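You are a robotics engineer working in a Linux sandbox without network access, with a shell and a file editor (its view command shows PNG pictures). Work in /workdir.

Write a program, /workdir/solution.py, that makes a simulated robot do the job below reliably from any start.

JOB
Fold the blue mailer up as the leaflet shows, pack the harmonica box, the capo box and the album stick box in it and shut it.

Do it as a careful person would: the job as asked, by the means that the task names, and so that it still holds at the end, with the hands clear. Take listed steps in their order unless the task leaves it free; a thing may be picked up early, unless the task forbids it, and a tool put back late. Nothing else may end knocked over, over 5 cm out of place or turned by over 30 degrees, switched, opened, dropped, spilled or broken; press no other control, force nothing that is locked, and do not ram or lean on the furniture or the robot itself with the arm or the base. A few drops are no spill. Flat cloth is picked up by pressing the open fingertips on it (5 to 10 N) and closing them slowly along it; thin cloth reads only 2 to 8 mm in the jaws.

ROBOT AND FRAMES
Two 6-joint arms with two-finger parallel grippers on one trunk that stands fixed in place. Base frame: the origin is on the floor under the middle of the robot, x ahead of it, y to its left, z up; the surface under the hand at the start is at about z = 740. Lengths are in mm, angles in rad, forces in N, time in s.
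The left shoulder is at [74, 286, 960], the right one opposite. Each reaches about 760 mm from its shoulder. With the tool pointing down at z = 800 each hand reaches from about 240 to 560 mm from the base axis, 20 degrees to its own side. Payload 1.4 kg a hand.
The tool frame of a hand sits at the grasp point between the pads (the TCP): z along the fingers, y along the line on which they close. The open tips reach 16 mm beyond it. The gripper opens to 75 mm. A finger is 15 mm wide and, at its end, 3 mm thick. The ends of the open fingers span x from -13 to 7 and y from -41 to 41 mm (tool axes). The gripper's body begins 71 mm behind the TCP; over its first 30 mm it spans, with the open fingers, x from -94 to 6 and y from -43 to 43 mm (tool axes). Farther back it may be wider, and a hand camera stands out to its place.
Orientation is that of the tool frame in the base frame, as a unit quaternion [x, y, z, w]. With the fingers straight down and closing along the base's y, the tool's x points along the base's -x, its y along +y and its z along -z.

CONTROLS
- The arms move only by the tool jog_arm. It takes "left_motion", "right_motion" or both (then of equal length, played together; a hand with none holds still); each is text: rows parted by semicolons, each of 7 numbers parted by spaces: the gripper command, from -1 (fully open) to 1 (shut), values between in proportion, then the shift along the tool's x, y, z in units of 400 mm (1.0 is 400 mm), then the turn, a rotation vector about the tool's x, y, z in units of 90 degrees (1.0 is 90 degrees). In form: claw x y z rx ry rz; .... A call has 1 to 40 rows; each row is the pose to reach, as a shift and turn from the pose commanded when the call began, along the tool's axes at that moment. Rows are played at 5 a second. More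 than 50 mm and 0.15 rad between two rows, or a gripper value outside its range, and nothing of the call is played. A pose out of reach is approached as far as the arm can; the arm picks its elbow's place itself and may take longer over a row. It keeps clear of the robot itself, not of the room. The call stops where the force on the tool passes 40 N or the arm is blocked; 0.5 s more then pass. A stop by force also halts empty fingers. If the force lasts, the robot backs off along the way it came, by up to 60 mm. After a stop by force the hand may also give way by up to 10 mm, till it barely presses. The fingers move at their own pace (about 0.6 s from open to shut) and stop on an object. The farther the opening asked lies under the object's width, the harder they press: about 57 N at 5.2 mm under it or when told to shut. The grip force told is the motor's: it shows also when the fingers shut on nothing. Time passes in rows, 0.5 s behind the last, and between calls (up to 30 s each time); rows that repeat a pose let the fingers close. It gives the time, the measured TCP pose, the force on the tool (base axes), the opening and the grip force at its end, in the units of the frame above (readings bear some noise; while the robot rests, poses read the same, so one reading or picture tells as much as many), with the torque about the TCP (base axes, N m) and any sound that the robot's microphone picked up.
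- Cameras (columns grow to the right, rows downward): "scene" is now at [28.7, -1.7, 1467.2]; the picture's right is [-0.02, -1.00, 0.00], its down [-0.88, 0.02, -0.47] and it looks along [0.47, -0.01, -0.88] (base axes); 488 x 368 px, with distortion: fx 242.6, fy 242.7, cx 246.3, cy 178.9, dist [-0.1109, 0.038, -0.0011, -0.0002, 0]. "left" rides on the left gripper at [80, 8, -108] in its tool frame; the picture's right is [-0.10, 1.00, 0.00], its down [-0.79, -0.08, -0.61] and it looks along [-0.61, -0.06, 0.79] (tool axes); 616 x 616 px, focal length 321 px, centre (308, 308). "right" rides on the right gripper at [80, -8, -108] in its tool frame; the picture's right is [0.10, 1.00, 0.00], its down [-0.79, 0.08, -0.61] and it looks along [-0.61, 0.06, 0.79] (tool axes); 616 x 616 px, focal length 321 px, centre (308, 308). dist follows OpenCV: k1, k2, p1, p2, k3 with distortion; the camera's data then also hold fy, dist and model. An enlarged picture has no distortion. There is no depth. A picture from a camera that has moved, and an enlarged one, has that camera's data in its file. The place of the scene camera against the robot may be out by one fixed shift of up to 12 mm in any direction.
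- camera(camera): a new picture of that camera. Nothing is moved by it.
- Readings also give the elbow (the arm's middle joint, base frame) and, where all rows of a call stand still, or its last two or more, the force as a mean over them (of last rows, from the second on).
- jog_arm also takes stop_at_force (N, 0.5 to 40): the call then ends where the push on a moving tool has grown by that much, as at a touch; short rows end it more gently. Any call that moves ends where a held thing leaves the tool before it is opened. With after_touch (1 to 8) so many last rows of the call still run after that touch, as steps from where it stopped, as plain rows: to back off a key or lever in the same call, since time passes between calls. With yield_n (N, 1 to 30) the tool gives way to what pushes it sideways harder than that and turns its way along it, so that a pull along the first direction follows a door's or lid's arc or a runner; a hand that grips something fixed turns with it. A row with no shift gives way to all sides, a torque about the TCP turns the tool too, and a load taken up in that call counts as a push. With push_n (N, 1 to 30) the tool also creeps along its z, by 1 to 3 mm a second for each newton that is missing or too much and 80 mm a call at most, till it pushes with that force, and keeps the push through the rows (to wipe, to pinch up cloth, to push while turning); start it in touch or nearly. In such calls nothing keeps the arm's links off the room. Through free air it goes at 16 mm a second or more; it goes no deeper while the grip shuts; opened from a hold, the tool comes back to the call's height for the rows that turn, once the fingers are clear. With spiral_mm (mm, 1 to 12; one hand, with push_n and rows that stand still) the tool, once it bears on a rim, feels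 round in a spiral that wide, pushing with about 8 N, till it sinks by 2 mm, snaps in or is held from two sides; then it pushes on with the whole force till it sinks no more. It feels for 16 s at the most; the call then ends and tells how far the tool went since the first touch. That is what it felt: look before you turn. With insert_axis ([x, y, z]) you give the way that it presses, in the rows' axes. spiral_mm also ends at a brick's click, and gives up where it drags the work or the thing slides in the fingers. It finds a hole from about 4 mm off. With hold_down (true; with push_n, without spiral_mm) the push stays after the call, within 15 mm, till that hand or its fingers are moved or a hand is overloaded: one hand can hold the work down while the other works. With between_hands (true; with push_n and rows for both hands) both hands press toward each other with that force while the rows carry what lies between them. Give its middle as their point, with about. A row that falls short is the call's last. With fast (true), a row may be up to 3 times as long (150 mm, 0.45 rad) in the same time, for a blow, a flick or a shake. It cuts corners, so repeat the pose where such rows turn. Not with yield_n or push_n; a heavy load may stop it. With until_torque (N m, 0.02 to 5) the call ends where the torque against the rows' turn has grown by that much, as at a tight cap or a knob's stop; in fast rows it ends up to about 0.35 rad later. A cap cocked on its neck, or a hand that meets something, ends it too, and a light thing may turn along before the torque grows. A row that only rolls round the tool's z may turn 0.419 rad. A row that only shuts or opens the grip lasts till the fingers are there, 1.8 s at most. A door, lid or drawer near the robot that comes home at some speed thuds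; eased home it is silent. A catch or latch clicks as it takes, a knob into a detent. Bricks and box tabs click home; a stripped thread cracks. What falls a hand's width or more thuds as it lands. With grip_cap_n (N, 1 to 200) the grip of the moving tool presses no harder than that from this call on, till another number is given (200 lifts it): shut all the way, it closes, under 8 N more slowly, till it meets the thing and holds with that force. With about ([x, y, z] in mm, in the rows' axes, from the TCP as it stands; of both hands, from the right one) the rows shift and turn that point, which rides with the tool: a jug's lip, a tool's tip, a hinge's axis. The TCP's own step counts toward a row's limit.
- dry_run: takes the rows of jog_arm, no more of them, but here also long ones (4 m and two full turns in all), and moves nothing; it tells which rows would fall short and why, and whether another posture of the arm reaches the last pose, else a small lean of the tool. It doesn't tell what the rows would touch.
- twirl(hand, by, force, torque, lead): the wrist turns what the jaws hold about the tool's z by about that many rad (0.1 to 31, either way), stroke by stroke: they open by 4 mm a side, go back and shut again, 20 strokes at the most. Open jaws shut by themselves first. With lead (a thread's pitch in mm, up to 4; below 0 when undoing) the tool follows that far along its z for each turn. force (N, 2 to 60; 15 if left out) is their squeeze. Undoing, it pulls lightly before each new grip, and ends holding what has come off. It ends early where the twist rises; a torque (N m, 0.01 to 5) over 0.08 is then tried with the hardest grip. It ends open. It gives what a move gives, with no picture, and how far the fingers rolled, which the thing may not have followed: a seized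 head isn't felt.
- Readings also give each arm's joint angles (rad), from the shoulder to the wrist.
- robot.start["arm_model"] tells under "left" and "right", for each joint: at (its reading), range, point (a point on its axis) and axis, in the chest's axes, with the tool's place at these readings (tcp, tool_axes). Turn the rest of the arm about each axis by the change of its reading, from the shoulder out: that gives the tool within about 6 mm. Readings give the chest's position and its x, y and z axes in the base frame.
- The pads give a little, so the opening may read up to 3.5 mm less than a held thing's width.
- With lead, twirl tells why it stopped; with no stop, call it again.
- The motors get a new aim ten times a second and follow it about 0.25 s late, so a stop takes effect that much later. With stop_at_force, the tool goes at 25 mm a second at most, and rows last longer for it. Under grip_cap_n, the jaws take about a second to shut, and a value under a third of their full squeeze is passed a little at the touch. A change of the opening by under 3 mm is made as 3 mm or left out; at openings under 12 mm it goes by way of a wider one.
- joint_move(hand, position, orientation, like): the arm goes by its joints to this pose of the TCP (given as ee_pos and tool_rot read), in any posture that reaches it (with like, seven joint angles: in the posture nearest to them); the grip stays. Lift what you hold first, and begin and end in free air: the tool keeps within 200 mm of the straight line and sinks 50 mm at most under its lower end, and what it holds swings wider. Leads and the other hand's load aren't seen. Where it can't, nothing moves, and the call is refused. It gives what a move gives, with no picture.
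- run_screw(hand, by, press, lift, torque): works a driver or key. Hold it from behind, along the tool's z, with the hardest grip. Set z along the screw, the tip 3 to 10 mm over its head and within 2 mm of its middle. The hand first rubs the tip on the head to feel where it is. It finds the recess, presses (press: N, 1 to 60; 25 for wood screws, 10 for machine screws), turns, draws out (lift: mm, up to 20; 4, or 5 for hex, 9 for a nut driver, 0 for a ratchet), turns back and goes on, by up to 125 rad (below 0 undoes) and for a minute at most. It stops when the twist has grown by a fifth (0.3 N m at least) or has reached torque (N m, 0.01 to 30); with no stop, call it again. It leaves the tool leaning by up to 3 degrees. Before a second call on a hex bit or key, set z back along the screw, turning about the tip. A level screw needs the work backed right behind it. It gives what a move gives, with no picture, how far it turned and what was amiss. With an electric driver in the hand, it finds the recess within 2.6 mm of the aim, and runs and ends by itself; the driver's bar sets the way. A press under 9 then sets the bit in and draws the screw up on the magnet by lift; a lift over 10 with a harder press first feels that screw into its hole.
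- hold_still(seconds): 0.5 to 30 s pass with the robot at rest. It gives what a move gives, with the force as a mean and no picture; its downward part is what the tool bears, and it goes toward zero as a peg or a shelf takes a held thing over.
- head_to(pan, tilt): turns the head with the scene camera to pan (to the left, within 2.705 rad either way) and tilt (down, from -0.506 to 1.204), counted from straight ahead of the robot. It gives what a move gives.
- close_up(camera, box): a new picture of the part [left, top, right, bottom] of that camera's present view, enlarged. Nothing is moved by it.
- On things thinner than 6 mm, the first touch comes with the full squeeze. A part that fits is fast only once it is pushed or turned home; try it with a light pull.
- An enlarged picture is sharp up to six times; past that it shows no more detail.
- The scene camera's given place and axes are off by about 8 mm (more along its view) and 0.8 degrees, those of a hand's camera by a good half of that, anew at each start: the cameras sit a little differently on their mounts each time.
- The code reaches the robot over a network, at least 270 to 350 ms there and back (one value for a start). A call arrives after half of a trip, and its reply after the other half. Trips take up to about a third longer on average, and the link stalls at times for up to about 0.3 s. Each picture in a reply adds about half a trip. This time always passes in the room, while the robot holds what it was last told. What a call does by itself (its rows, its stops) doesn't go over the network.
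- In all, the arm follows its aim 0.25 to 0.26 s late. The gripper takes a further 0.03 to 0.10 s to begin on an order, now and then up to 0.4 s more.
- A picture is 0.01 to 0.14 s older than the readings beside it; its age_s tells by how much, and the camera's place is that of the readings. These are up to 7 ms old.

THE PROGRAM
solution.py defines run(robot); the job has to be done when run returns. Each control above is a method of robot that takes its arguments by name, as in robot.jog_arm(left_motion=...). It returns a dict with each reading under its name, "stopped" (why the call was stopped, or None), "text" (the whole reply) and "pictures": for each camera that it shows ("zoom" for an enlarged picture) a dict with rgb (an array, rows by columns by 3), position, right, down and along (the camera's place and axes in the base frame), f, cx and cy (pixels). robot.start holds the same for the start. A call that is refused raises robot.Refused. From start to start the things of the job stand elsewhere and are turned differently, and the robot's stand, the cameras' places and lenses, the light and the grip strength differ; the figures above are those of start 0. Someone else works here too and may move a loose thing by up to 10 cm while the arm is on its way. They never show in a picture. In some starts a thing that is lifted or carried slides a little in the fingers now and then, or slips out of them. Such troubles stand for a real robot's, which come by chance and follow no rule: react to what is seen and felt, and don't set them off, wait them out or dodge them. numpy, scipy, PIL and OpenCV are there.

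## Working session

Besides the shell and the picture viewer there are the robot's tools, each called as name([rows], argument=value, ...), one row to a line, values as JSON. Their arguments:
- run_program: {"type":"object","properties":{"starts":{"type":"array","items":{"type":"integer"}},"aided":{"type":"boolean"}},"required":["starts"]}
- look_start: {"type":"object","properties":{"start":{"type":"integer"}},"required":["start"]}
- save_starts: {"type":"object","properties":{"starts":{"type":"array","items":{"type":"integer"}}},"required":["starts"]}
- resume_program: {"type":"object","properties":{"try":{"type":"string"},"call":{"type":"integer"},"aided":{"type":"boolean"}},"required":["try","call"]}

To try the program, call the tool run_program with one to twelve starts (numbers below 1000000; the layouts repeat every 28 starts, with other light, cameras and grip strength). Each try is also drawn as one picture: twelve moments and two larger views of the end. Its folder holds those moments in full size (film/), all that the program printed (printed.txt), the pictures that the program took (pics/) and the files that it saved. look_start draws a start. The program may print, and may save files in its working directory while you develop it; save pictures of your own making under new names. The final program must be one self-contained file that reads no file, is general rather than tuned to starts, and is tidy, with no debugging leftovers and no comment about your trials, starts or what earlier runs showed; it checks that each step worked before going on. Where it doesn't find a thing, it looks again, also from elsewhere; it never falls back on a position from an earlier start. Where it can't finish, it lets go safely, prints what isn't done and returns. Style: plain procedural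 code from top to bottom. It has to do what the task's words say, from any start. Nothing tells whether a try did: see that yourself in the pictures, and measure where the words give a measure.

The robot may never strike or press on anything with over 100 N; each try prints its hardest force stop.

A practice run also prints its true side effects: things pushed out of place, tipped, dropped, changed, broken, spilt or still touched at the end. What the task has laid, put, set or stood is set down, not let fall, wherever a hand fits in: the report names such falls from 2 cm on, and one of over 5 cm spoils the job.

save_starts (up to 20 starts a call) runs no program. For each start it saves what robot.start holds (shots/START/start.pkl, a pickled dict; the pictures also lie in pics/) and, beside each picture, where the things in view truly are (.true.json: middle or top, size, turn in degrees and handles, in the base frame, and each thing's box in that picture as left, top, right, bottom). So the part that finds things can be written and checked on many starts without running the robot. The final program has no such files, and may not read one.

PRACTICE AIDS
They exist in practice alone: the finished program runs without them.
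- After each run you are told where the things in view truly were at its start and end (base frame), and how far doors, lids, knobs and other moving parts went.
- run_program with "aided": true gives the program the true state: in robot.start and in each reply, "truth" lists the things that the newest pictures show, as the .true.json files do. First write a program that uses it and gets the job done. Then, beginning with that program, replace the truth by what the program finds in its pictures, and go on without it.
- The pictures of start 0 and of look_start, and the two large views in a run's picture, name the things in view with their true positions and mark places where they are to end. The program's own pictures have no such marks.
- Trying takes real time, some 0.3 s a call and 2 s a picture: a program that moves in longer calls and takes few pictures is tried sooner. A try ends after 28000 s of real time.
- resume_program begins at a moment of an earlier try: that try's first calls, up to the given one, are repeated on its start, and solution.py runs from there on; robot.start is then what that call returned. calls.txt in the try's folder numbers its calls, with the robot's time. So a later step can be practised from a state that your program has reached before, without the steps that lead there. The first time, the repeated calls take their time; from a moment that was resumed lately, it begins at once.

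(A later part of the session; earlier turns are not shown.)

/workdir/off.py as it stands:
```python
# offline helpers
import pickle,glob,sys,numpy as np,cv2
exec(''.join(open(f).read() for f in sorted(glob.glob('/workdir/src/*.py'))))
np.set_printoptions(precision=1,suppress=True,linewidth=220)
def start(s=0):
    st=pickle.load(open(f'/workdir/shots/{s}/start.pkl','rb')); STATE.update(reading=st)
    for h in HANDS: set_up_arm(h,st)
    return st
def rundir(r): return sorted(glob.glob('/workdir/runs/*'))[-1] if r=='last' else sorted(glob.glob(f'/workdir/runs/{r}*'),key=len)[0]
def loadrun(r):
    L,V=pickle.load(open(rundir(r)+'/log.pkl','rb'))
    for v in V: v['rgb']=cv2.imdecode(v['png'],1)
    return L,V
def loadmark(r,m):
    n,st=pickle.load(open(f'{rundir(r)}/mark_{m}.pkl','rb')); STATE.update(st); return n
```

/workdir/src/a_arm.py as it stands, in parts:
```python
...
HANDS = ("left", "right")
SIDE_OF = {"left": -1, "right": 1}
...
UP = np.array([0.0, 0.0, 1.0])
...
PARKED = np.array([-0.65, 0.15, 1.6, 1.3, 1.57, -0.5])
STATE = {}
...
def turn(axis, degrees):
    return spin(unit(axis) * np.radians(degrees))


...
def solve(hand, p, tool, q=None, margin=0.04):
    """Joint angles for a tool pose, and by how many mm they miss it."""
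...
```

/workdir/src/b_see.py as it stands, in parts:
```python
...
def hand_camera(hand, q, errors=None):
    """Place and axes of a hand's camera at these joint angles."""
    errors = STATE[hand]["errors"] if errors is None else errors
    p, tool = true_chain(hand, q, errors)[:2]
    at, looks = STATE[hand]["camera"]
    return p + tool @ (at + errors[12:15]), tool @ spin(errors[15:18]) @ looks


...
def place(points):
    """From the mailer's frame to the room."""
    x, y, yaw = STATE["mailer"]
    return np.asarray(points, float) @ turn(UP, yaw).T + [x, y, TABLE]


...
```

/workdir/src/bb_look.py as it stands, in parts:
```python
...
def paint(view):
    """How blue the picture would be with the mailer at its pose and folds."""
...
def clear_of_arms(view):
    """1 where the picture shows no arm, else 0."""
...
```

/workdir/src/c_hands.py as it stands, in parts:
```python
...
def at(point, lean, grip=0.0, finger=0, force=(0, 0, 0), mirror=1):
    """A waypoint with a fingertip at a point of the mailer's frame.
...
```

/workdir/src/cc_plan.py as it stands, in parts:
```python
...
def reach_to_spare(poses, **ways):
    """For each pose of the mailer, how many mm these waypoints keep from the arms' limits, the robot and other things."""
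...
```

View /workdir/tmp/m.png

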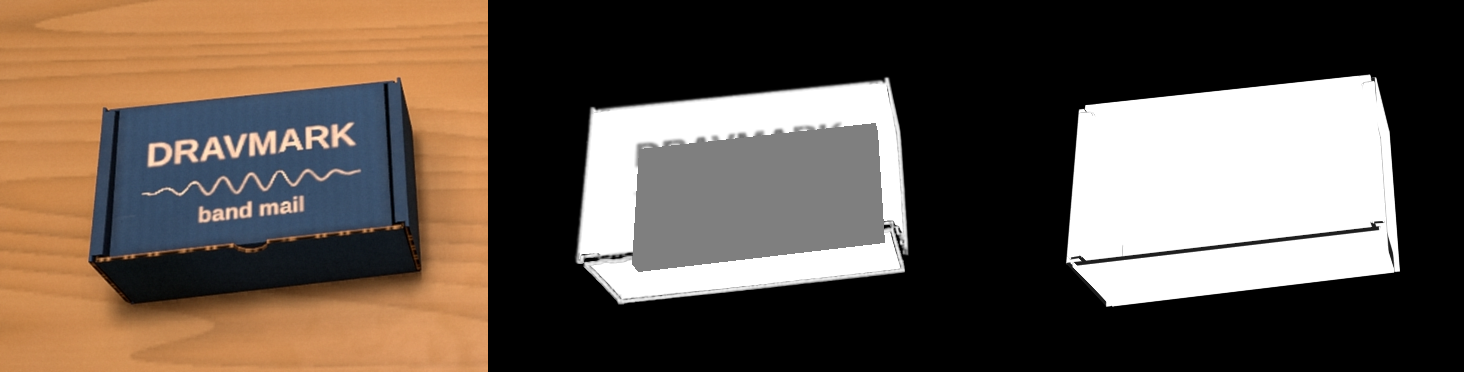

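```bash
cd /workdir && cat src/c_hands.py src/cc_plan.py src/e_pack.py
```

```text
# ---------------------------------------------------------------- hand work on the mailer

CREEP = 1.12  # how much farther sliding fingertips go than the card under them


def other(hand):
    return HANDS[hand == "left"]


def at(point, lean, grip=0.0, finger=0, force=(0, 0, 0), mirror=1):
    """A waypoint with a fingertip at a point of the mailer's frame.

    `lean` is (camera, tilt, pitch): the azimuth of the hand's camera side, the fingers' tilt from
    straight down toward a quarter turn left of it, and their pitch away from it.  `finger` is 0 for
    the middle between the tips, else +1 for the finger that a positive tilt lowers or -1 for the other.
    """
    camera, tilt, pitch = lean
    flip = np.array([mirror, 1, 1])
    x = heading(flip * [cos(camera), sin(camera), 0])
    tool = np.column_stack([x, np.cross(-UP, x), -UP]) @ turn([1, 0, 0], mirror * tilt) @ turn([0, 1, 0], -pitch)
    tip = TIP + [0, mirror * finger * (grip / 2 + 1), 0]
    return place(flip * point) - tool @ tip, tool, grip, heading(flip * force)


def raised(waypoint, height):
    return waypoint[0] + height * UP, waypoint[1], waypoint[2], np.zeros(3)


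def angles_for(hand, waypoint):
    q, miss = solve(hand, *waypoint[:2])
    if miss > 8:
        raise Trouble(f"a place is out of the {hand} hand's reach")
    return q, waypoint[2]


def card_cloud():
    """Points all over the mailer's panels, in the room."""
    points = []
    for name in PANELS:
        rim = np.linspace(FACES[name][0], np.roll(FACES[name][0], -1, 0), 14).reshape(-1, 3)
        points.append(folded(name, np.linspace(rim, rim.mean(0), 5).reshape(-1, 3), STATE["folds"]))
    return place(np.vstack(points))


def detours(hand, ends):
    """Joint angles higher up, drawn in or farther out to the side than one of these, the nearest first."""
    foot, poses = STATE[hand]["point"][0], []
    steps = [(up, back, aside) for up in (0, 60, 120, 180) for back in (0, 60, 120) for aside in (0, 15, 30)]
    for up, back, aside in sorted(steps, key=lambda step: np.dot(step, [1, 1.1, 4]))[1:]:
        for p, tool, _, _ in (true_chain(hand, q) for q in ends):
            swing_out = turn(UP, -SIDE_OF[hand] * aside)
            poses.append((foot + swing_out @ (p - foot - back * unit((p - foot) * [1, 1, 0])) + up * UP, swing_out @ tool))
    p, tool = map(np.array, zip(*poses))
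    return rough_angles(hand, p, tool)[0][room_of_arm(hand, p, tool, OPEN, 0) > 0]


def way_round(hand, goal, grip):
    """Joint angles by which the arm has to go to keep off the mailer and the other arm; None if the direct way is free."""
    start, grip = STATE[hand]["goal"], max(grip, opening(hand))
    card, (others, sizes) = cKDTree(card_cloud()), arm_balls(other(hand), STATE[other(hand)]["goal"], opening(other(hand)))

    def gaps(q):
        centres, radii = arm_balls(hand, q, grip)
        return (card.query(centres)[0] - radii).min(), (cdist(centres, others) - radii[:, None] - sizes).min()

    def spare(*stops):
        legs = [np.linspace(a, b, 3 + int(np.abs(b - a).max() / 0.07)) for a, b in zip(stops, stops[1:])]
        return min((gaps(q) - needed).min() for q in np.vstack(legs))

    needed = np.min([gaps(start), gaps(goal), (22, 10)], axis=0) - 4
    best = spare(start, goal) + 2, None
    for q in detours(hand, (goal, start)) if best[0] < 2 else ():
        best = max(best, (spare(start, q, goal), q), key=lambda entry: entry[0])
        if best[0] > 0:
            break
    return best[1]


def travel_clear(goals, rest):
    for hand, (q, grip) in goals.items():
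        stop = way_round(hand, q, grip)
        if stop is not None:
            travel(**{hand: (stop, grip)}, rest=1)
    travel(**goals, rest=rest)


def go_to(**waypoints):
    travel_clear({hand: angles_for(hand, waypoint) for hand, waypoint in waypoints.items()}, 0)


def rise(*hands, height=90):
    """Take the pressure off and go straight up."""
    move(**{hand: [raised((*aim(hand), None), 0), raised((*aim(hand), None), height)] for hand in hands}, rest=0)


def park(*hands):
    away = {hand: (PARKED, 0.0) for hand in hands
            if hand != STATE.get("holder") and np.abs(STATE[hand]["goal"] - PARKED).max() > 0.05}
    if away:
        travel_clear(away, 2)


def bear_down(newtons, height=90, **waypoints):
    """Come down from above and press the fingertips on these places."""
    go_to(**{hand: raised(w, height) for hand, w in waypoints.items()})
    for above, within in ((20, 4), (8, 1.5)):
        move(**{hand: raised(w, above) for hand, w in waypoints.items()})
        settle(*waypoints, within=within)
    move(**{hand: [raised(w, 0), (*w[:3], -newtons * UP)] for hand, w in waypoints.items()})


def tip_height(p, tool, grip):
    """How far the lowest corner of the fingertips is above the table."""
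    return min((p + tool @ [x, s * (grip / 2 + 2), TIP[2]])[2] for x in (-5, 7) for s in (-1, 1)) - TABLE


def feel_table(hand, waypoint, height=0.0):
    """Touch the table, or a surface this high above it, under a waypoint and correct the arm's height by it."""
    down = height - tip_height(*waypoint[:3])
    move(**{hand: raised(waypoint, down + 14)}, step=25)
    settle(hand, within=2.5)
    move(**{hand: [raised(waypoint, down), (None, None, None, -6 * UP)]}, step=5, rest=3)
    STATE[hand]["errors"][8] -= np.clip(tip_height(*pose(hand), opening(hand)) - height + 0.5, -9, 9)
    move(**{hand: raised(waypoint, down + 7)}, rest=0)


def reaching(hand, spot):
    """A waypoint with the shut fingers on a spot of the room, leaning outward as far as the reach needs."""
    away = (spot - STATE[hand]["point"][0]) * [1, 1, 0]
    across = np.cross(UP, unit(away))
    tool = turn(across, -np.interp(np.linalg.norm(away), [400, 540, 600], [0, 28, 44])) @ axes(-UP, across)
    return spot - tool @ TIP, tool, 0.0, np.zeros(3)


def along_slide(goal, what, beyond=CREEP):
    """What a function gives at each stage of a slide of the mailer to a new pose."""
    start = np.array(STATE["mailer"])
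    stages = []
    for share in np.linspace(0, beyond, 2 + int(max(np.abs(goal - start) * [1, 1, 3]) / 20)):
        STATE["mailer"] = start + (goal - start) * share
        stages.append(what())
    STATE["mailer"] = start
    return stages


def slide(goal, **holds):
    """Press the hands on the mailer, each as its function gives, and slide it to a new pose."""
    ways = {hand: along_slide(goal, hold) for hand, hold in holds.items()}
    bear_down(10, **{hand: way[0] for hand, way in ways.items()})
    for hand, way in ways.items():
        steps = np.diff([p + tool @ TIP for p, tool, _, _ in way], axis=0)
        ways[hand] = [(*w[:3], 10 * (0.45 * step / max(np.linalg.norm(step), 3) - UP)) for w, step in zip(way[1:], steps)]
    follow(6, True, **{hand: way + way[-1:] for hand, way in ways.items()})
    rise(*ways)


def slide_flat(goal, spots):
    """Slide the flat blank by the two of these spots that the hands reach best."""
    track = np.array(along_slide(goal, lambda: place(spots)))
    cost = {}
    for hand in HANDS:
        reach = np.linalg.norm((track - STATE[hand]["point"][0])[..., :2], axis=2)
        cost[hand] = (np.maximum(reach - 470, 0) + 4 * np.maximum(reach - 580, 0) + 4 * np.maximum(290 - reach, 0)
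                      + 4 * np.maximum(290 - track[..., 0], 0)).max(0)
    apart = (track[:, :, None, 1] - track[:, None, :, 1]).min(0)
    total = cost["left"][:, None] + cost["right"] + 4 * np.maximum(150 - apart, 0) + 0.3 * np.maximum(300 - apart, 0)
    left, right = np.unravel_index(total.argmin(), total.shape)
    slide(goal, left=lambda: reaching("left", place(spots[left])), right=lambda: reaching("right", place(spots[right])))


def arc(wall, along, radius, angle):
    """A point that swings with a wall of the floor: `along` its crease, `radius` out and `angle` up."""
    _, crease, out, _ = PANELS[wall]
    out = np.array([*out, 0.0])
    return np.array([*crease, CARD / 2]) + along * np.abs(np.cross(UP, out)) + radius * (out * cos(angle) + UP * sin(angle))


def swung(waypoint, wall, angle):
    """A waypoint carried round a wall's crease as if the hand were fixed to the wall."""
    _, crease, out, _ = PANELS[wall]
    pivot, step = place([*crease, CARD / 2]), turn(heading([out[1], -out[0], 0]), angle)
    return pivot + step @ (waypoint[0] - pivot), step @ waypoint[1], waypoint[2], step @ waypoint[3]


def pinch(hand, newtons):
    """Shut the jaws on a panel that lies between them."""
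    move(**{hand: (None, None, 8.0)})
    move(**{hand: (None, None, 0.0)}, rest=5, grip_cap_n=newtons)
    return 0.7 < opening(hand) < 7


def carry(hand, goal):
    """Move the mailer to a new pose by the panel that this hand grips."""
    p, tool = aim(hand)
    p, tool = (p - place([0, 0, 0])) @ turn(UP, STATE["mailer"][2]), turn(UP, -STATE["mailer"][2]) @ tool
    move(**{hand: (None, None, None, np.zeros(3))}, rest=0)
    move(**{hand: along_slide(goal, lambda: (place(p), heading(tool.T).T), 1.0)[1:]}, step=15)
    settle(hand, within=2)
    STATE["mailer"] = np.array(goal)


# ---------------------------------------------------------------- choosing where the mailer stands

POSES = np.array(np.meshgrid(np.arange(280, 481, 10.0), np.arange(20, 351, 15.0), np.arange(-130, -44, 5.0))).reshape(3, -1).T
PLATE_FRONT, PLATE_TOP = 165.0, 866.0
BULGES = np.array([(93, 0, -126, 22), *((x, y, -78, 20) for x in (-86, -45, -4) for y in (-38, 0, 38) if y or x != -45)])


def carried(poses, points):
    """Points of the room that go with the mailer to each of these poses, and the turns that take them there."""
    turns = Rotation.from_rotvec(np.radians(poses[:, 2:] - STATE["mailer"][2]) * UP).as_matrix()
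    origins = np.column_stack([poses[:, :2], np.full(len(poses), TABLE)])
    return (np.atleast_2d(points) - place([0, 0, 0])) @ turns.transpose(0, 2, 1) + origins[:, None], turns


def distance_to(things, points):
    """How far points of the room are from the "low" or the "tall" things on the table, seen from above."""
    return map_coordinates(STATE[things], np.moveaxis((points[..., :2] - CORNER) / GRAIN, -1, 0), order=1, mode="nearest")


def hand_balls(hand, p, tool, grip):
    """For arrays of tool poses, the mm of reach to spare and balls that cover the hand; the last three are its wrist's motor."""
    q, reach = rough_angles(hand, p, tool)
    shape = np.vstack([[(1, s * grip / 2, 12, 4) for s in (-1, 1)], BULGES, [(*WRIST, 36)] * 3])
    centres = p[:, None] + shape[:, :3] @ tool.transpose(0, 2, 1)
    azimuth, pitch = SIDE_OF[hand] * q[:, 0], q[:, 1:4].sum(1)
    outward = np.column_stack([-np.cos(pitch) * np.cos(azimuth), -np.cos(pitch) * np.sin(azimuth), np.sin(pitch)])
    centres[:, -2:] += outward[:, None] * [[34], [68]]
    return reach, centres, shape[:, 3]


def room_of_arm(hand, p, tool, grip, push, things=False):
    """For arrays of tool poses, how many mm the arm keeps from its limits and the robot, and if asked from other things."""
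    reach, balls, radii = hand_balls(hand, p, tool, grip)
    gaps = [np.hypot(np.maximum(balls[..., 0] - PLATE_FRONT, 0), np.maximum(balls[..., 2] - PLATE_TOP + 2 * push, 0)) - 22]
    if things:
        gaps += [np.maximum(distance_to("low", balls) - 5, balls[..., 2] - TABLE - 32),
                 distance_to("tall", balls) - 10 + 0.2 * (balls[..., 2] - TABLE)]
    return np.minimum(reach, (np.min(gaps, axis=0) - radii).min(1))


def off_lid(poses, centres, radii):
    """For each pose of the mailer, how many mm balls in the room keep from its upright lid and wings."""
    origins = np.column_stack([poses[:, :2], np.full(len(poses), TABLE)])
    u, v, z = np.moveaxis((centres - origins[:, None]) @ Rotation.from_rotvec(np.radians(poses[:, 2:]) * UP).as_matrix(), 2, 0)
    gaps = [np.linalg.norm([np.maximum(np.abs(u) - half, 0), v - 59, np.maximum(z - top, 0)], axis=0) for half, top in ((90, 253), (155, 170))]
    return (np.minimum(*gaps) - radii).min(1)


def reach_to_spare(poses, **ways):
    """For each pose of the mailer, how many mm these waypoints keep from the arms' limits, the robot and other things."""
    spares = []
    for hand, way in ways.items():
        for p, tool, grip, force in way:
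            moved, turns = carried(poses, p)
            spares.append(room_of_arm(hand, moved[:, 0], turns @ tool, grip, force[2], True))
    return np.min(spares, axis=0)


def room_to_spare(poses):
    """For each pose, how many mm the mailer itself keeps from other things."""
    points = np.vstack([folded(name, np.linspace(FACES[name][0], np.roll(FACES[name][0], -1, 0), 3).reshape(-1, 3), STATE["folds"])
                        for name in PANELS])
    moved = carried(poses, place(points))[0]
    return np.where(points[:, 2] < 40, distance_to("low", moved), distance_to("tall", moved)).min(1) - 8


def on_table(poses, points):
    """For each pose, how many mm these points of the mailer's frame keep from the table's near edge."""
    return carried(poses, place(points))[0][..., 0].min(1) - STATE["edge"] - 8


def choose_pose(needs, liked=None):
    """A pose near the liked or present one that has a free way to it and leaves most to spare for all these needs."""
    now = STATE["mailer"]
    poses = np.vstack([now, POSES])
    spares = np.min([need(poses) for need in (room_to_spare, *needs)], axis=0)
    cost = 25 * np.maximum(8 - spares, 0) + np.linalg.norm((poses - (now if liked is None else liked)) * [1, 1, 3], axis=1)
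    cost[0] -= (40 + 25 * max(8 - spares[0], 0)) * (spares[0] > 0)
    least = min(room_to_spare(poses[:1])[0] - 1, 0)
    best = next(k for k in np.argsort(cost) if room_to_spare(np.linspace(now, poses[k], 8)).min() > least)
    return poses[best], spares[best]


# ---------------------------------------------------------------- packing

SIZES = {"harmonica": (108, 34, 17), "capo": (85, 45, 16), "album stick": (70, 40, 16)}
# Where each box comes down (u, v), and the tilt that keeps the hand off the lid and the front wall there.
BERTHS = {"harmonica": (0, 30, 21), "capo": (-39, -14, -6), "album stick": (46, -13, -4)}
CUBE = np.array([(x, y, z) for x in (-0.5, 0.5) for y in (-0.5, 0.5) for z in (-0.5, 0.5)])
COMPASS = np.array([(cos(angle), sin(angle)) for angle in range(0, 360, 10)]).T
BOARD = 7  # about how high over the table the boxes lie
GENTLE = 25  # N with which a box is gripped
OVER_WING = 180  # height at which a held box passes over the lid's wing


def coloured(view, name):
    """Where a picture has the colour of a box: red, yellow or green."""
    logs = np.log(cv2.GaussianBlur(view["rgb"].astype(np.float32), (0, 0), 0.8) + 4)
    red, yellow = logs[..., 0] - logs[..., 1], logs[..., 1] - logs[..., 2]
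    hue = yellow - 1.6 * red
    hue -= np.median(np.r_[hue[(red > 0.1) & (np.abs(hue) < 0.5)], 0])
    return {"harmonica": (red > 0.7) & (hue < -0.8), "capo": (hue > 0.42) & (red > 0.05) & (yellow > 0.7),
            "album stick": (red < -0.12) & (yellow > 0.2)}[name]


def patches(mask, scale):
    """The outlines of the patches of a mask that are large enough for a box, at `scale` pixels a mm."""
    mask = grown(mask, -1)
    mask = grown(grown(mask, 2 + int(3 * scale)), -1 - int(3 * scale))
    outlines = cv2.findContours(mask.astype(np.uint8), cv2.RETR_EXTERNAL, cv2.CHAIN_APPROX_NONE)[0]
    return [outline[:, 0] + 0.5 for outline in outlines if cv2.contourArea(outline) > 500 * scale ** 2]


def fit_box(view, outline, size, posed, guess, spread):
    """The values for which `posed` gives the middle and axes of a box with this outline, and the misfit in pixels."""
    reaches = (outline @ COMPASS).max(0) + 0.5

    def gaps(values):
        middle, box = posed(values)
        gap = (project(view, middle + CUBE * size @ box.T) @ COMPASS).max(0) - reaches
        return np.r_[gap - np.clip(gap.mean(), -2, 2), (values - guess) / spread]

    fit = least_squares(gaps, guess, loss="soft_l1", x_scale=spread, max_nfev=25)
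    return fit.x, np.abs(fit.fun[:len(reaches)]).mean()


def lying_box(view, name, near):
    """The place, heading and size of a box that lies in this picture, flat or on its side; None if it is not there."""
    length, width, height = SIZES[name]
    scale = view["f"] / ((near - view["at"]) @ view["axes"][:, 2])
    found = [(2.5, None)]
    for outline in patches(coloured(view, name), scale):
        rays = np.column_stack([(outline - [view["cx"], view["cy"]]) / view["f"], np.ones(len(outline))]) @ view["axes"].T
        spots = view["at"] + rays * (TABLE + 16 - view["at"][2]) / np.minimum(rays[:, 2:], -0.05)
        (x, y), sides, angle = cv2.minAreaRect(spots[:, :2].astype(np.float32))
        if 0.7 * length < max(sides) < 1.6 * length:
            for size, doubt in (((length, width, height), 0), ((length, height, width), 0.7)):
                def posed(values):
                    return np.r_[values[:2], TABLE + BOARD + size[2] / 2], turn(UP, values[2])

                values, misfit = fit_box(view, outline, size, posed, np.array([x, y, angle + 90 * (sides[0] < sides[1])]), np.full(3, 50.0))
                found.append((misfit / scale + doubt, {"middle": posed(values)[0], "heading": values[2], "size": size}))
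    return min(found, key=lambda entry: entry[0])[1]


def search_table(name):
    """Look for a box all over the table that the right hand reaches."""
    for x, y, half in ((380, -270, 250), (380, 60, 250), (300, -400, 150), (500, -400, 150), (300, -150, 150), (500, -150, 150)):
        middle = np.array([x, y, TABLE])
        box = lying_box(scene_view(middle + 2 * half * CUBE * [0.8, 1, 0]), name, middle)
        if box is not None:
            return box
    return None


def on_box(box, way, height=0.0):
    """The open jaws round a lying box, with their tips this high above what it lies on."""
    turned, tilt, pitch = way
    tool = turn(UP, box["heading"] + turned) @ np.diag([1.0, -1, -1]) @ turn([1, 0, 0], tilt) @ turn([0, 1, 0], -pitch)
    grip = box["size"][1] + 16.0 - abs(tilt) / 3
    tips = box["middle"] + UP * (height - box["size"][2] / 2 + 6 * abs(sin(pitch)) + grip / 2 * abs(sin(tilt)))
    return tips - tool @ TIP, tool, grip, np.zeros(3)


def way_to_take(box):
    """From which end and with what tilt and pitch the right hand gets at a box best."""
    ways = np.array([(turned, tilt, pitch) for turned in (0, 180) for tilt in (0, -6, 6, -12, 12) for pitch in range(-20, 31, 5)])
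    spares = [room_of_arm("right", *map(np.array, zip(*(on_box(box, way, height)[:2] for way in ways))), 60, -2) for height in (0, 70)]
    return ways[(3 * np.minimum(np.min(spares, axis=0), 8) - np.abs(ways - [0, 0, 15]) @ [0, 1.5, 0.5]).argmax()]


def sight_box(name, box):
    """Bring the right hand over a box; gives the box as the hand's camera sees it and the way to take it."""
    for height in (110, 70, 70, 70):
        way, expected = way_to_take(box), box["middle"]
        go_to(right=on_box(box, way, height))
        settle("right", within=4)
        seen = lying_box(hand_view("right"), name, expected)
        if seen is None:
            return None
        seen["heading"] += 180 * round((box["heading"] - seen["heading"]) / 180)
        if height < 100 and np.linalg.norm(seen["middle"] - expected) < 15 and abs(seen["heading"] - box["heading"]) < 15:
            return seen, way
        box = seen
    return None


def holds(box):
    return -5 < opening("right") - box["size"][1] < 3


def pick_box(box, way):
    """Take a box by its long sides and lift it; notes its place in the jaws and tells whether it is held."""
    move(right=on_box(box, way, box["size"][2] + 8))
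    settle("right", within=1.5)
    move(right=[on_box(box, way), (None, None, None, -4 * UP)], step=8, rest=3)
    move(right=(*raised(on_box(box, way), -np.clip(lack("right")[2], -9, 9))[:3], -UP))
    move(right=(None, None, 0.0), rest=8, grip_cap_n=GENTLE)
    STATE["set down at"] = aim("right")
    if not holds(box):
        move(right=(None, None, box["size"][1] + 16.0), rest=4)
    move(right=[raised((*STATE["set down at"], None), height) for height in (20, OVER_WING)], step=25)
    p, tool, _, _ = on_box(box, way)
    x, _, z = (box["middle"] - p) @ tool
    box["held"] = np.array([x, z, way[2]])
    return holds(box)


def see_in_jaws(name, box):
    """Measure how far a box has slid or swung in the jaws."""
    view, (p, tool) = hand_view("right"), pose("right")

    def posed(values):
        return p + tool @ [values[0], 0, values[1]], tool @ turn([0, 1, 0], values[2])

    middle, held = posed(box["held"])
    mask = coloured(view, name) & hull_mask(view, middle + CUBE * np.add(box["size"], [30, 2, 20]) @ held.T)
    fits = [fit_box(view, outline, box["size"], posed, box["held"], np.array([4.0, 2, 4])) for outline in patches(mask, 2.3)]
    box["held"] = min([(box["held"], 6), *fits], key=lambda fit: fit[1])[0]


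def in_berth(name, box, height=0.0, grip=0.0):
    """The right hand with the middle of a held box this high over where it would rest, on the line along which it goes in."""
    u, v, tilt = BERTHS[name]
    x, z, pitch = box["held"]
    tool = at((0, 0, 0), (0, tilt, np.clip(pitch, 13, 22)))[1]
    rests = CARD + (box["size"][1] * abs(sin(tilt)) + box["size"][2] * cos(tilt)) / 2
    middle = place([np.interp(height, [110, OVER_WING], [u, 175]), v - np.clip(height - 10, 0, 70) * max(sin(tilt), 0), rests + height])
    return middle - tool @ [x, 0, z], tool, grip, np.zeros(3)


def spare_for_packing(poses, name, box):
    """What taking a box from where it lies and putting it into its berth leave to spare."""
    way = [in_berth(name, dict(box, held=(0, 10, 15)), height) for height in (0, 40, 110, OVER_WING)]
    spares = [reach_to_spare(poses, right=way)]
    for p, tool, grip, _ in way[:2]:
        moved, turns = carried(poses, p)
        _, centres, radii = hand_balls("right", moved[:, 0], turns @ tool, grip)
        spares.append(off_lid(poses, centres[:, -3:], radii[-3:] - 4))
    taking = way_to_take(box)
    for p, tool, grip, _ in (on_box(box, taking, height) for height in (0, 45, 90, 135)):
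        spares.append(off_lid(poses, *hand_balls("right", p[None], tool[None], grip)[1:]) - 8)
    return np.min(spares, axis=0)


def place_box(name, box):
    """Carry a held box over its berth, set it down there and let go."""
    go_to(right=in_berth(name, box, OVER_WING))
    before = STATE["mailer"]
    look()
    if far_from(before, 25):
        go_to(right=in_berth(name, box, OVER_WING))
    insist("right", in_berth(name, box, 110), step=25)
    see_in_jaws(name, box)
    # A box that hangs askew meets the floor with one end, and swings level in the eased grip.
    askew = box["size"][0] / 2 * abs(sin(box["held"][2] - np.clip(box["held"][2], 13, 22)))
    for height in (85 + askew, 25 + askew, 8 + askew):
        insist("right", in_berth(name, box, height), step=12)
        settle("right", within=1.5 + height / 20, tries=2)
    if holds(box):
        insist("right", [in_berth(name, box, 8 + askew), in_berth(name, box), (None, None, None, -3 * UP)], step=4, rest=4, grip_cap_n=9)
    wide = box["size"][1] + 7.0
    move(right=(None, None, wide, np.zeros(3)), rest=4, grip_cap_n=200)
    move(right=[in_berth(name, box, height, wide) for height in (10, 25, 80, 110)], step=12, rest=0)
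    move(right=in_berth(name, box, OVER_WING, wide), rest=0)


def unpacked():
    """The boxes that the scene camera does not see in the mailer."""
    mouth = place([(-95, -58, 75), (95, -58, 75), (95, 58, 75), (-95, 58, 75)])
    view = scene_view(mouth)
    inside = hull_mask(view, mouth)
    return [name for name in SIZES if (grown(coloured(view, name), -1) & inside).sum() < 0.015 * inside.sum()]
```

```bash
cd /workdir && cat src/d_fold.py
```

```text
# ---------------------------------------------------------------- first bends

# Panels that get a first bend, so that a finger fits under them: free edge, way out, camera side, span, roll.
FLIPS = {
    "front": ((50, -131.8), -90, 180, 70, 43),
    "left inner": ((-253.3, 0), 180, -90, 68, 46),
    "left wing": ((-155, 198), 180, -90, 61, 46),
    "right inner": ((253.3, 0), 0, -90, 68, 46),
}
SLIDE_SPOTS = np.array([(u, v, CARD) for u, v in (
    (-160, -35), (-160, 35), (-70, 0), (0, 0), (70, 0), (160, -35), (160, 35), (-70, 100), (70, 100), (-65, 200), (65, 200))])


def rolled(name, pitch, angle, grip=0.0, newtons=0.0, shift=0.0):
    """One fingertip on a flat panel near its crease and the other at its free edge, rolled up about the first."""
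    edge, out, camera, span, _ = FLIPS[name]
    outward = np.array([cos(out), sin(out), 0])
    middle = [*edge, CARD] + outward * (shift - span) + (outward * cos(angle) + UP * sin(angle)) * span / 2
    return at(middle, (camera, np.sign(sin(out - camera)) * angle, pitch), grip, force=-newtons * UP)


def ways_to_loosen(poses, name):
    """For each hand and pitch, what a first bend leaves to spare at these poses."""
    edge, out, _, span, top = FLIPS[name]
    table = on_table(poses, [(edge[0] + 5 * cos(out), edge[1] + 5 * sin(out), 0)])
    return {(hand, pitch): np.minimum(table, reach_to_spare(poses, **{hand: [
        raised(rolled(name, pitch, 0, span), 60), rolled(name, pitch, 0, span, 20), rolled(name, pitch, top, span, 20)]}))
        for pitch in (0, 10, 20, 30) for hand in HANDS}


def loosen(name, shift):
    """Pinch a flat panel between its free edge and its face and roll the hand, so that it keeps a bend.

    The hand aims `shift` mm outward; gives the shift that the jaws' opening then calls for.
    """
    spares = ways_to_loosen(STATE["mailer"][None], name)
    hand, pitch = max(spares, key=lambda way: min(spares[way][0], 25) - 0.3 * way[1])
    _, out, camera, span, top = FLIPS[name]
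    wide, tight, inward = min(span + 10, OPEN), span - 15.0, np.sign(sin(out - camera))
    STATE[hand]["presses with"] = TIP + [0, inward * span / 2, 0]
    bear_down(20, 60, **{hand: rolled(name, pitch, -3.2, wide, 0, shift)})
    angle = np.clip(-inward * np.degrees(pose(hand)[1][2, 1]) - 0.4, -3.2, -1.2)
    move(**{hand: rolled(name, pitch, angle, wide, 20, shift)}, rest=0)
    move(**{hand: (None, None, tight)}, rest=6, grip_cap_n=8)
    short = span - opening(hand)
    if short < 6:
        for angle in (20, top):
            move(**{hand: rolled(name, pitch, angle, tight, 20, shift)}, step=2)
            if opening(hand) < span - 12:
                break
        angle = max(angle - 31, 0)
        move(**{hand: rolled(name, pitch, angle, tight, 20, shift)}, step=4)
        STATE["folds"][name] = 14
    move(**{hand: rolled(name, pitch, angle, wide, 0, shift)}, rest=4, grip_cap_n=200)
    STATE[hand]["presses with"] = TIP
    rise(hand, height=60)
    park(hand)
    return np.clip(shift + (2.5 if short > 9 else -0.7), -1, 4)


# ---------------------------------------------------------------- front and back walls

def under_wing(u, z, angle=0.0):
    """The left hand's lower finger under the lid's left wing, with the back wall at this angle."""
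    push = (0.5, 0, min(angle, 30) / 20) if angle else (0, 0, 0)
    return swung(at((u, 199, z), (-90, 60, 12), 40, 1, push), "back", angle)


def behind_lid(angle, newtons=0.0, out=0.0):
    """The left hand's shut fingertips on the outside of the lid, with the back wall at this angle.

    They go down toward the lid's crease as the ears begin to rub, or the lid would bend instead.
    """
    normal = np.array([0, -sin(angle), cos(angle)])
    lean = -90, np.interp(angle, [95, 150], [55, 45]), np.interp(angle, [55, 85, 150], [15, 0, -20])
    spot = arc("back", np.interp(angle, [60, 120], [-82, -45]) - out, np.interp(angle, [100, 135], [135, 90]), angle)
    return at(spot - 5 * normal, lean, force=newtons * normal)


def beside_lid(angle, grip=0.0):
    return at(arc("back", -185, 135, angle) + [0, 0, 25], (-90, 38, 12), grip, 1)


def on_floor():
    return at((35, 0, CARD), (225, -48, 0), force=-15 * UP)


def on_outer_wall():
    return at((148, -40, CARD), (-75, -42, 12), force=-20 * UP)


def spare_to_lift_back_wall(poses):
    return reach_to_spare(poses, right=[on_floor(), raised(on_floor(), 90)],
                          left=[under_wing(-180, 5), under_wing(-98, 2, 60), behind_lid(10, 0, 90), behind_lid(92)])


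def lift_back_wall(top):
    """Lift the lid by its left wing and push on from behind, till the back wall keeps half its bend."""
    go_to(left=beside_lid(12, 40))
    bear_down(15, right=on_floor())
    if fold("back") < 15:
        feel_table("left", under_wing(-178, 7))
        move(left=[under_wing(-172, 5), under_wing(-122, 5)], step=12)
        follow(2, left=[under_wing(np.interp(angle, [8, 24], [-116, -98]), 2, angle) for angle in np.linspace(8, 60, 7)])
        call("hold_still", seconds=3)
        move(left=[raised(under_wing(u, 2, angle), 0) for u, angle in ((-105, 45), (-115, 30), (-125, 22), (-195, 22))])
        STATE["folds"].update({"back": 24, "left wing": 23})
        look("back")
    if fold("back") > 15:
        push_back_wall(top, 3)
    rise("right", height=50)
    park(*HANDS)


def push_back_wall(top, seconds):
    """Come in behind the lid from the left, push the back wall to this angle and let it spring back."""
    start, rest = fold("back"), 0.66 * top - 9
    low = max(start - 14, 6)
    move(left=[behind_lid(low, 0, 90), behind_lid(low)], step=15)
    for most, angles in ((3, np.arange(start, min(top, 130) - 5, 12)), (3 + 6 * (top > 130), [*np.arange(132, top - 2, 6), top, top])):
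        follow(most, left=[behind_lid(angle, np.interp(angle, [start, start + 25, 120, 150], [0.5, 1.5, 2, 5])) for angle in angles])
    call("hold_still", seconds=seconds)
    move(left=[*(behind_lid(angle, (angle - rest) / 30) for angle in np.linspace(top - 15, rest, 4)),
               behind_lid(rest - 14), behind_lid(rest - 14, 0, 90), beside_lid(rest - 8)], step=15)
    STATE["folds"]["back"] = rest


def spare_for_back_wall(poses):
    return reach_to_spare(poses, right=[on_outer_wall()], left=[
        beside_lid(38), behind_lid(32, 0, 90), behind_lid(32), behind_lid(100), behind_lid(150, 5), behind_lid(76, 0, 90)])


def raise_back_wall(top):
    """Fold the back wall far over, so that it springs back to upright."""
    go_to(left=beside_lid(fold("back") - 8))
    bear_down(20, 70, right=on_outer_wall())
    push_back_wall(top, 8)
    rise("right", height=60)
    park(*HANDS)


def at_side(hand, u, z, tilt, pitch, grip, force=(0, 0, 0), v=12):
    """The outer finger at a side of the mailer."""
    return at((u, v, z), (-90, -tilt, pitch), grip, -1, force, SIDE_OF[hand])


def spare_for_inner_wall(poses, hand):
    return reach_to_spare(poses, **{hand: [at_side(hand, u, z, 52, 8, 40, v=-4) for u, z in ((275, 70), (262, 5), (235, 5))]})


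def slip_under_inner_wall(hand, v):
    go_to(**{hand: at_side(hand, 275, 70, 52, 8, 40, v=v)})
    feel_table(hand, at_side(hand, 264, 8, 52, 8, 40, v=v))
    move(**{hand: [at_side(hand, u, 6, 52, 8, 40, v=v) for u in (258, 236)]}, step=10)


def carry_by_side(goal):
    """Move the mailer by a loosened inner wall."""
    hand = max(HANDS, key=lambda h: min(spare_for_inner_wall(np.array([STATE["mailer"], goal]), h).min(), 10) + SIDE_OF[h])
    slip_under_inner_wall(hand, 0)
    move(**{hand: at((183.2 + 52 * cos(34), 0, 1.4 + 52 * sin(34)), (-90, -52, 8), 20, mirror=SIDE_OF[hand])})
    if pinch(hand, 20):
        carry(hand, goal)
    move(**{hand: (None, None, 30.0)}, rest=3, grip_cap_n=200)
    move(**{hand: [at_side(hand, 256, 44, 52, 8, 30, v=0), at_side(hand, 268, 80, 52, 8, 30, v=0)]})
    park(hand)


def under_front_wall(point, angle=0.0, newtons=0.0):
    return at(point, (-8, np.interp(angle, [50, 110], [30, 55]), 32), np.interp(angle, [60, 110], [45, 28]), 1,
              newtons * np.array([0, sin(angle), cos(angle)]))


def before_front_wall(angle, newtons=0.0, radius=None):
    """The right hand's lower finger on the outside of the front wall."""
    return under_front_wall(arc("front", 52, radius or np.interp(angle, [0, 30, 100], [63, 58, 54]), angle), angle, newtons)


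def spare_for_front_wall(poses):
    left = [at(point, (180, 0, 28)) for point in ((-110, -50, 130), (-45, 18, CARD))]
    right = [at((72, -140, 100), (0, 10, 32), 45, 1), under_front_wall((52, -140, 5)), before_front_wall(76, 0, 98), before_front_wall(140)]
    return reach_to_spare(poses, left=left, right=right)


def raise_front_wall(top):
    """With the left hand holding the floor down, fold the front wall far over."""
    lean, start = (180, -1, 28), fold("front")
    go_to(left=at((-110, -50, 130), lean))
    move(left=[at((-45, -25, 100), lean), at((-45, -25 if start < 35 else 0, 28), lean)], rest=0)
    bear_down(22, 24, left=at((-45, 18, CARD), lean))
    go_to(right=at((72, -140, 100), (0, 10, 32), 45, 1))
    if start < 35:
        feel_table("right", under_front_wall((52, -140, 7)))
        move(right=[under_front_wall((52, v, 8)) for v in (-136, -122)], step=8)
    else:
        move(right=[before_front_wall(start - 20, 0, 100), before_front_wall(start - 20)], step=15)
    angles = np.r_[np.arange(max(start - 2, 12), top - 4, 12), top, top]
    follow(right=[before_front_wall(angle, min((angle - start + 14) / 14, 4)) for angle in angles])
    call("hold_still", seconds=8)
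    move(right=[before_front_wall(125, 2), before_front_wall(110, 1), before_front_wall(90), before_front_wall(76),
                before_front_wall(76, 0, 98), at((150, -100, 100), (0, 10, 40)), at((220, -80, 100), (0, 10, 40))])
    move(left=[at(point, lean) for point in ((-45, 18, CARD), (-45, 0, 50), (-60, -20, 110), (-170, -50, 130))])
    park(*HANDS)
    STATE["folds"]["front"] = 82


# ---------------------------------------------------------------- holding the mailer by its front wall

def on_front_wall(hand, angle, radius, grip):
    return at(arc("front", -55, radius, angle), (180, angle - 90, 28), grip, mirror=-SIDE_OF[hand])


def spare_for_hold(poses, hand):
    return reach_to_spare(poses, **{hand: [on_front_wall(hand, 84, 135, 40), on_front_wall(hand, 91, 42, 0)]})


def press_down(hand, newtons=10):
    move(**{hand: (None, None, None, -newtons * UP)})


def take_hold(hand):
    """Grip the front wall, stand it upright and hold the mailer down by it."""
    for _ in range(3):
        look()
        angle = fold("front")
        go_to(**{hand: on_front_wall(hand, angle, 135, 40)})
        move(**{hand: on_front_wall(hand, angle, 100, 40)})
        settle(hand, within=2)
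        move(**{hand: on_front_wall(hand, angle, 42, 40)}, step=20)
        settle(hand, within=1.5)
        if pinch(hand, 200):
            move(**{hand: on_front_wall(hand, 88, 42, 0)})
            STATE["folds"]["front"], STATE["holder"] = 88, hand
            return press_down(hand)
        move(**{hand: on_front_wall(hand, angle, 135, 40)})
        park(hand)
    raise Trouble("the front wall could not be gripped")


def let_hold_go():
    hand = STATE.pop("holder", None)
    if hand:
        move(**{hand: (None, None, None, np.zeros(3))}, rest=0)
        move(**{hand: (None, None, 36.0)}, rest=3)
        move(**{hand: [on_front_wall(hand, 88, 105, 36), on_front_wall(hand, 80, 140, 36)]}, rest=0)
        park(hand)


def hold_with(hand, need, liked=None):
    """Have a hand hold the mailer, at a place that has the room needed for the next step."""
    if STATE.get("holder") != hand:
        let_hold_go()
        take_hold(hand)
        look()
    goal = choose_pose([need, lambda poses: spare_for_hold(poses, hand)], liked)[0]
    if (goal != STATE["mailer"]).any():
        carry(hand, goal)
        press_down(hand)
        look()


# ---------------------------------------------------------------- ears and sides

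def on_ear(hand, end, angle, radius=46, newtons=0.0, lift=0):
    """The shut fingertips on the outside of an ear, near its foot so that its wall does not give way instead."""
    side, way, name = SIDE_OF[hand], -1 if end == "front" else 1, f"{hand} {end} ear"
    lean = (-90, -np.interp(angle, [20, 90, 140], [45, 55, 54]),
            np.interp(angle, [0, 40, 90, 140], [20, 32, 39, 46] if way > 0 else [18, 22, 22, 18]))
    spot = [side * (100 + radius), way * 76, -np.interp(angle, [20, 90], [8, 3])]
    u, v, z = folded(name, spot, {**STATE["folds"], name: angle})
    return at((side * u, v, max(z, 10) + lift), lean, force=newtons * np.array([-sin(angle), -way * cos(angle), 0]), mirror=side)


def spare_for_ears(poses, hand):
    return reach_to_spare(poses, **{hand: [on_ear(hand, end, *stage) for end in ("front", "back")
                                           for stage in ((-8, 85, 0, 50), (-12, 60), (60,), (140,))]})


def fold_ear(hand, end, top):
    start = fold(f"{hand} {end} ear")
    go_to(**{hand: on_ear(hand, end, start - 8, 85, 0, 50)})
    move(**{hand: on_ear(hand, end, start - 10, 75, 0, 14)}, rest=0)
    if start < 30:
        feel_table(hand, on_ear(hand, end, start - 17, 48))
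    else:
        move(**{hand: on_ear(hand, end, start - 17, 48)})
    angles = np.r_[np.arange(start + 5, top - 5, 14), top, top]
    follow(4, **{hand: [on_ear(hand, end, angle, 46, min((angle - start) / 10, 3)) for angle in angles]})
    call("hold_still", seconds=7)
    move(**{hand: [*(on_ear(hand, end, *stage) for stage in ((110, 45, 2), (90,), (70,), (55, 52, 0, 10))),
                   at((190, 0, 70), (-90, -52, 20), mirror=SIDE_OF[hand])]})
    park(hand)
    STATE["folds"][f"{hand} {end} ear"] = 85


def behind_wing(u, angle, newtons=0.0):
    return at(folded("lid", (u, 196, -4), {"back": angle}), (-90, -55, 18), force=(0, -newtons, 0))


def right_back_wall():
    """Draw the back wall upright by the lid's right wing; handling leaves it leaning back."""
    start = min(fold("back"), 86) - 12
    go_to(right=behind_wing(215, 95))
    move(right=[behind_wing(195, start), behind_wing(132, start)])
    follow(3, right=[behind_wing(132, angle, newtons) for angle, newtons in ((start + 10, 0.2), (88, 0.4), (95, 0.6), (98, 0.6))])
    call("hold_still", seconds=4)
    move(right=behind_wing(132, 80), step=4)
    move(right=[behind_wing(132, 74), behind_wing(195, 74), behind_wing(205, 100)])
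    park("right")
    STATE["folds"]["back"] = 87


def lifting_side(hand, angle, newtons=0.0):
    u, _, z = arc("right outer", 0, 131, angle)
    return at_side(hand, u, z, 52, np.interp(angle, [10, 70], [8, 35]), 40, newtons * np.array([-sin(angle), 0, cos(angle)]),
                   np.interp(angle, [10, 70], [-8, -20]))


def spare_for_side(poses, hand):
    way = [lifting_side(hand, 56), lifting_side(hand, 108), at_side(hand, 215, 62, 55, 27, 55), at_side(hand, 106, 15, 0, 42, 14)]
    if hand == "right":
        way += [behind_wing(215, 95), behind_wing(195, 70), behind_wing(132, 70)]
    return np.minimum(spare_for_inner_wall(poses, hand), reach_to_spare(poses, **{hand: way}))


def raise_side(hand):
    """Lift a side by its inner wall till the outer wall has passed upright."""
    slip_under_inner_wall(hand, -8)
    move(**{hand: [lifting_side(hand, angle, min(angle / 30, 1.2)) for angle in (14, 28, 42, 56, 70, 84, 96, 108)]}, step=12)
    call("hold_still", seconds=3)
    move(**{hand: [*(lifting_side(hand, angle) for angle in (90, 70, 58)), at_side(hand, 215, 115, 52, 27, 40, v=-15),
                   at_side(hand, 250, 90, 55, 27, 55)]})
    park(hand)
    STATE["folds"][hand + " outer"] = 55


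def insist(hand, waypoint, **options):
    """Make a move, and again if it is cut short."""
    return any(move(**{hand: waypoint}, **options) for _ in range(3))


def astride(hand, z, grip, newtons=0.0):
    """The jaws on both sides of a rolled wall and the palm on its top."""
    return at((99.5, 12, z), (-90, 0, 42), grip, 0, (-0.03 * newtons, 0.3 * newtons, -newtons), SIDE_OF[hand])


def press_home(hand):
    """Bear on the wall's top and close the jaws bit by bit, till its tabs stand over their slots and drop in.

    The palm eases off while the jaws are set, or the tabs would stick on the floor and then skip the slots.
    """
    for eased in (15, 10, 20):
        for newtons in (14, 27):
            insist(hand, astride(hand, 16, 15, newtons), step=5, rest=12)
        for grip in np.arange(11.4, 8.3, -0.4):
            insist(hand, [astride(hand, 16, 15, eased), astride(hand, 16, grip, eased)], step=5, rest=3)
            insist(hand, astride(hand, 16, grip, 27), step=5, rest=8)
            if STATE["clicks"] >= 2:
                return insist(hand, astride(hand, 16, 15, 27), step=5, rest=14)


def roll_side(hand):
    """Roll the inner wall over between the jaws and press it home with the palm; True if its tabs click."""
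    go_to(**{hand: at_side(hand, 250, 90, 55, 27, 55)})
    move(**{hand: at_side(hand, 215, 62, 55, 27, 55)}, rest=0)
    move(**{hand: [at_side(hand, u, 62, 55, 30, 55, (-newtons, 0, 0)) for u, newtons in ((170, 0), (150, 1), (130, 1.5), (116, 2), (108, 2))]},
         step=12)
    follow(4, **{hand: [at_side(hand, 107, z, tilt, pitch, grip, (-1.5, 0, -1))
                        for z, tilt, pitch, grip in ((60, 42, 33, 58), (56, 30, 36, 58), (48, 24, 40, 58), (38, 24, 42, 58), (30, 24, 42, 56))]})
    STATE["clicks"] = 0
    for z, tilt, grip in ((29, 20, 44), (28, 15, 34), (26, 11, 27), (24, 6, 19), (22, 1, 14)):
        insist(hand, at_side(hand, 106, z, tilt, 42, grip), rest=3, step=3)
    STATE[hand]["presses with"] = PALM
    insist(hand, astride(hand, 16, 15, 3), step=5)
    press_home(hand)
    insist(hand, astride(hand, 22, 18), rest=4, grip_cap_n=200)
    STATE[hand]["presses with"] = TIP
    move(**{hand: at_side(hand, 122, 30, 0, 42, 45)})
    rise(hand, height=70)
    move(**{hand: at_side(hand, 220, 110, 0, 25, 60)}, rest=0)
    park(hand)
    return STATE["clicks"] >= 2
```

```bash
cd /workdir && cat > tmp/lid2.py <<'EOF'
import sys; sys.path.insert(0,'/workdir')
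exec(open('/workdir/off.py').read())
loadmark('064','wings'); STATE['mailer']=np.array([400,215,-85.]); STATE['folds'].update(lid=91,flap=88)
ims=[]
for hand,pt,lean in (('left',(200,0,70),(-90,-50,0)),('left',(200,0,70),(-90,-50,20)),('left',(200,20,70),(-70,-50,0)),('right',(200,20,70),(-70,-50,10))):
    w=at(pt,lean,mirror=SIDE_OF[hand]); q,miss=solve(hand,*w[:2]); a,ax=hand_camera(hand,q)
    view=dict(rgb=np.zeros((616,616,3),np.uint8),f=321,cx=308,cy=308,at=a,axes=ax)
    STATE['reading']={**{h+'_joint angles':np.insert(q if h==hand else PARKED,2,0) for h in HANDS},**{h+'_opening':0 for h in HANDS}}
    im=[]
    for l in (91,82,50):
        STATE['folds'].update(lid=l,flap=88 if l>60 else 60); im.append(paint(view))
    im=(np.dstack(im)*255*(0.4+0.6*clear_of_arms(view))[...,None]+40*(1-clear_of_arms(view))[...,None]).astype(np.uint8)
    print(hand,miss,(a-place([0,0,0]))@turn(UP,STATE['mailer'][2]),reach_to_spare(STATE['mailer'][None],**{hand:[w]}))
    ims.append(cv2.resize(im,None,fx=.5,fy=.5))
cv2.imwrite('tmp/m.png',np.hstack(ims))
EOF
python3 tmp/lid2.py
```

```text
left 0.04089625298603198 [-294.9  -70.3  136.7] [3.6]
left 0.0016245957069071927 [-271.1 -105.6  116.8] [32.9]
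left 20.57420556199924 [-298.8  -34.5  138. ] [-74.5]
right 0.006144232136420254 [308.5 -38.5 128.1] [37.]
```

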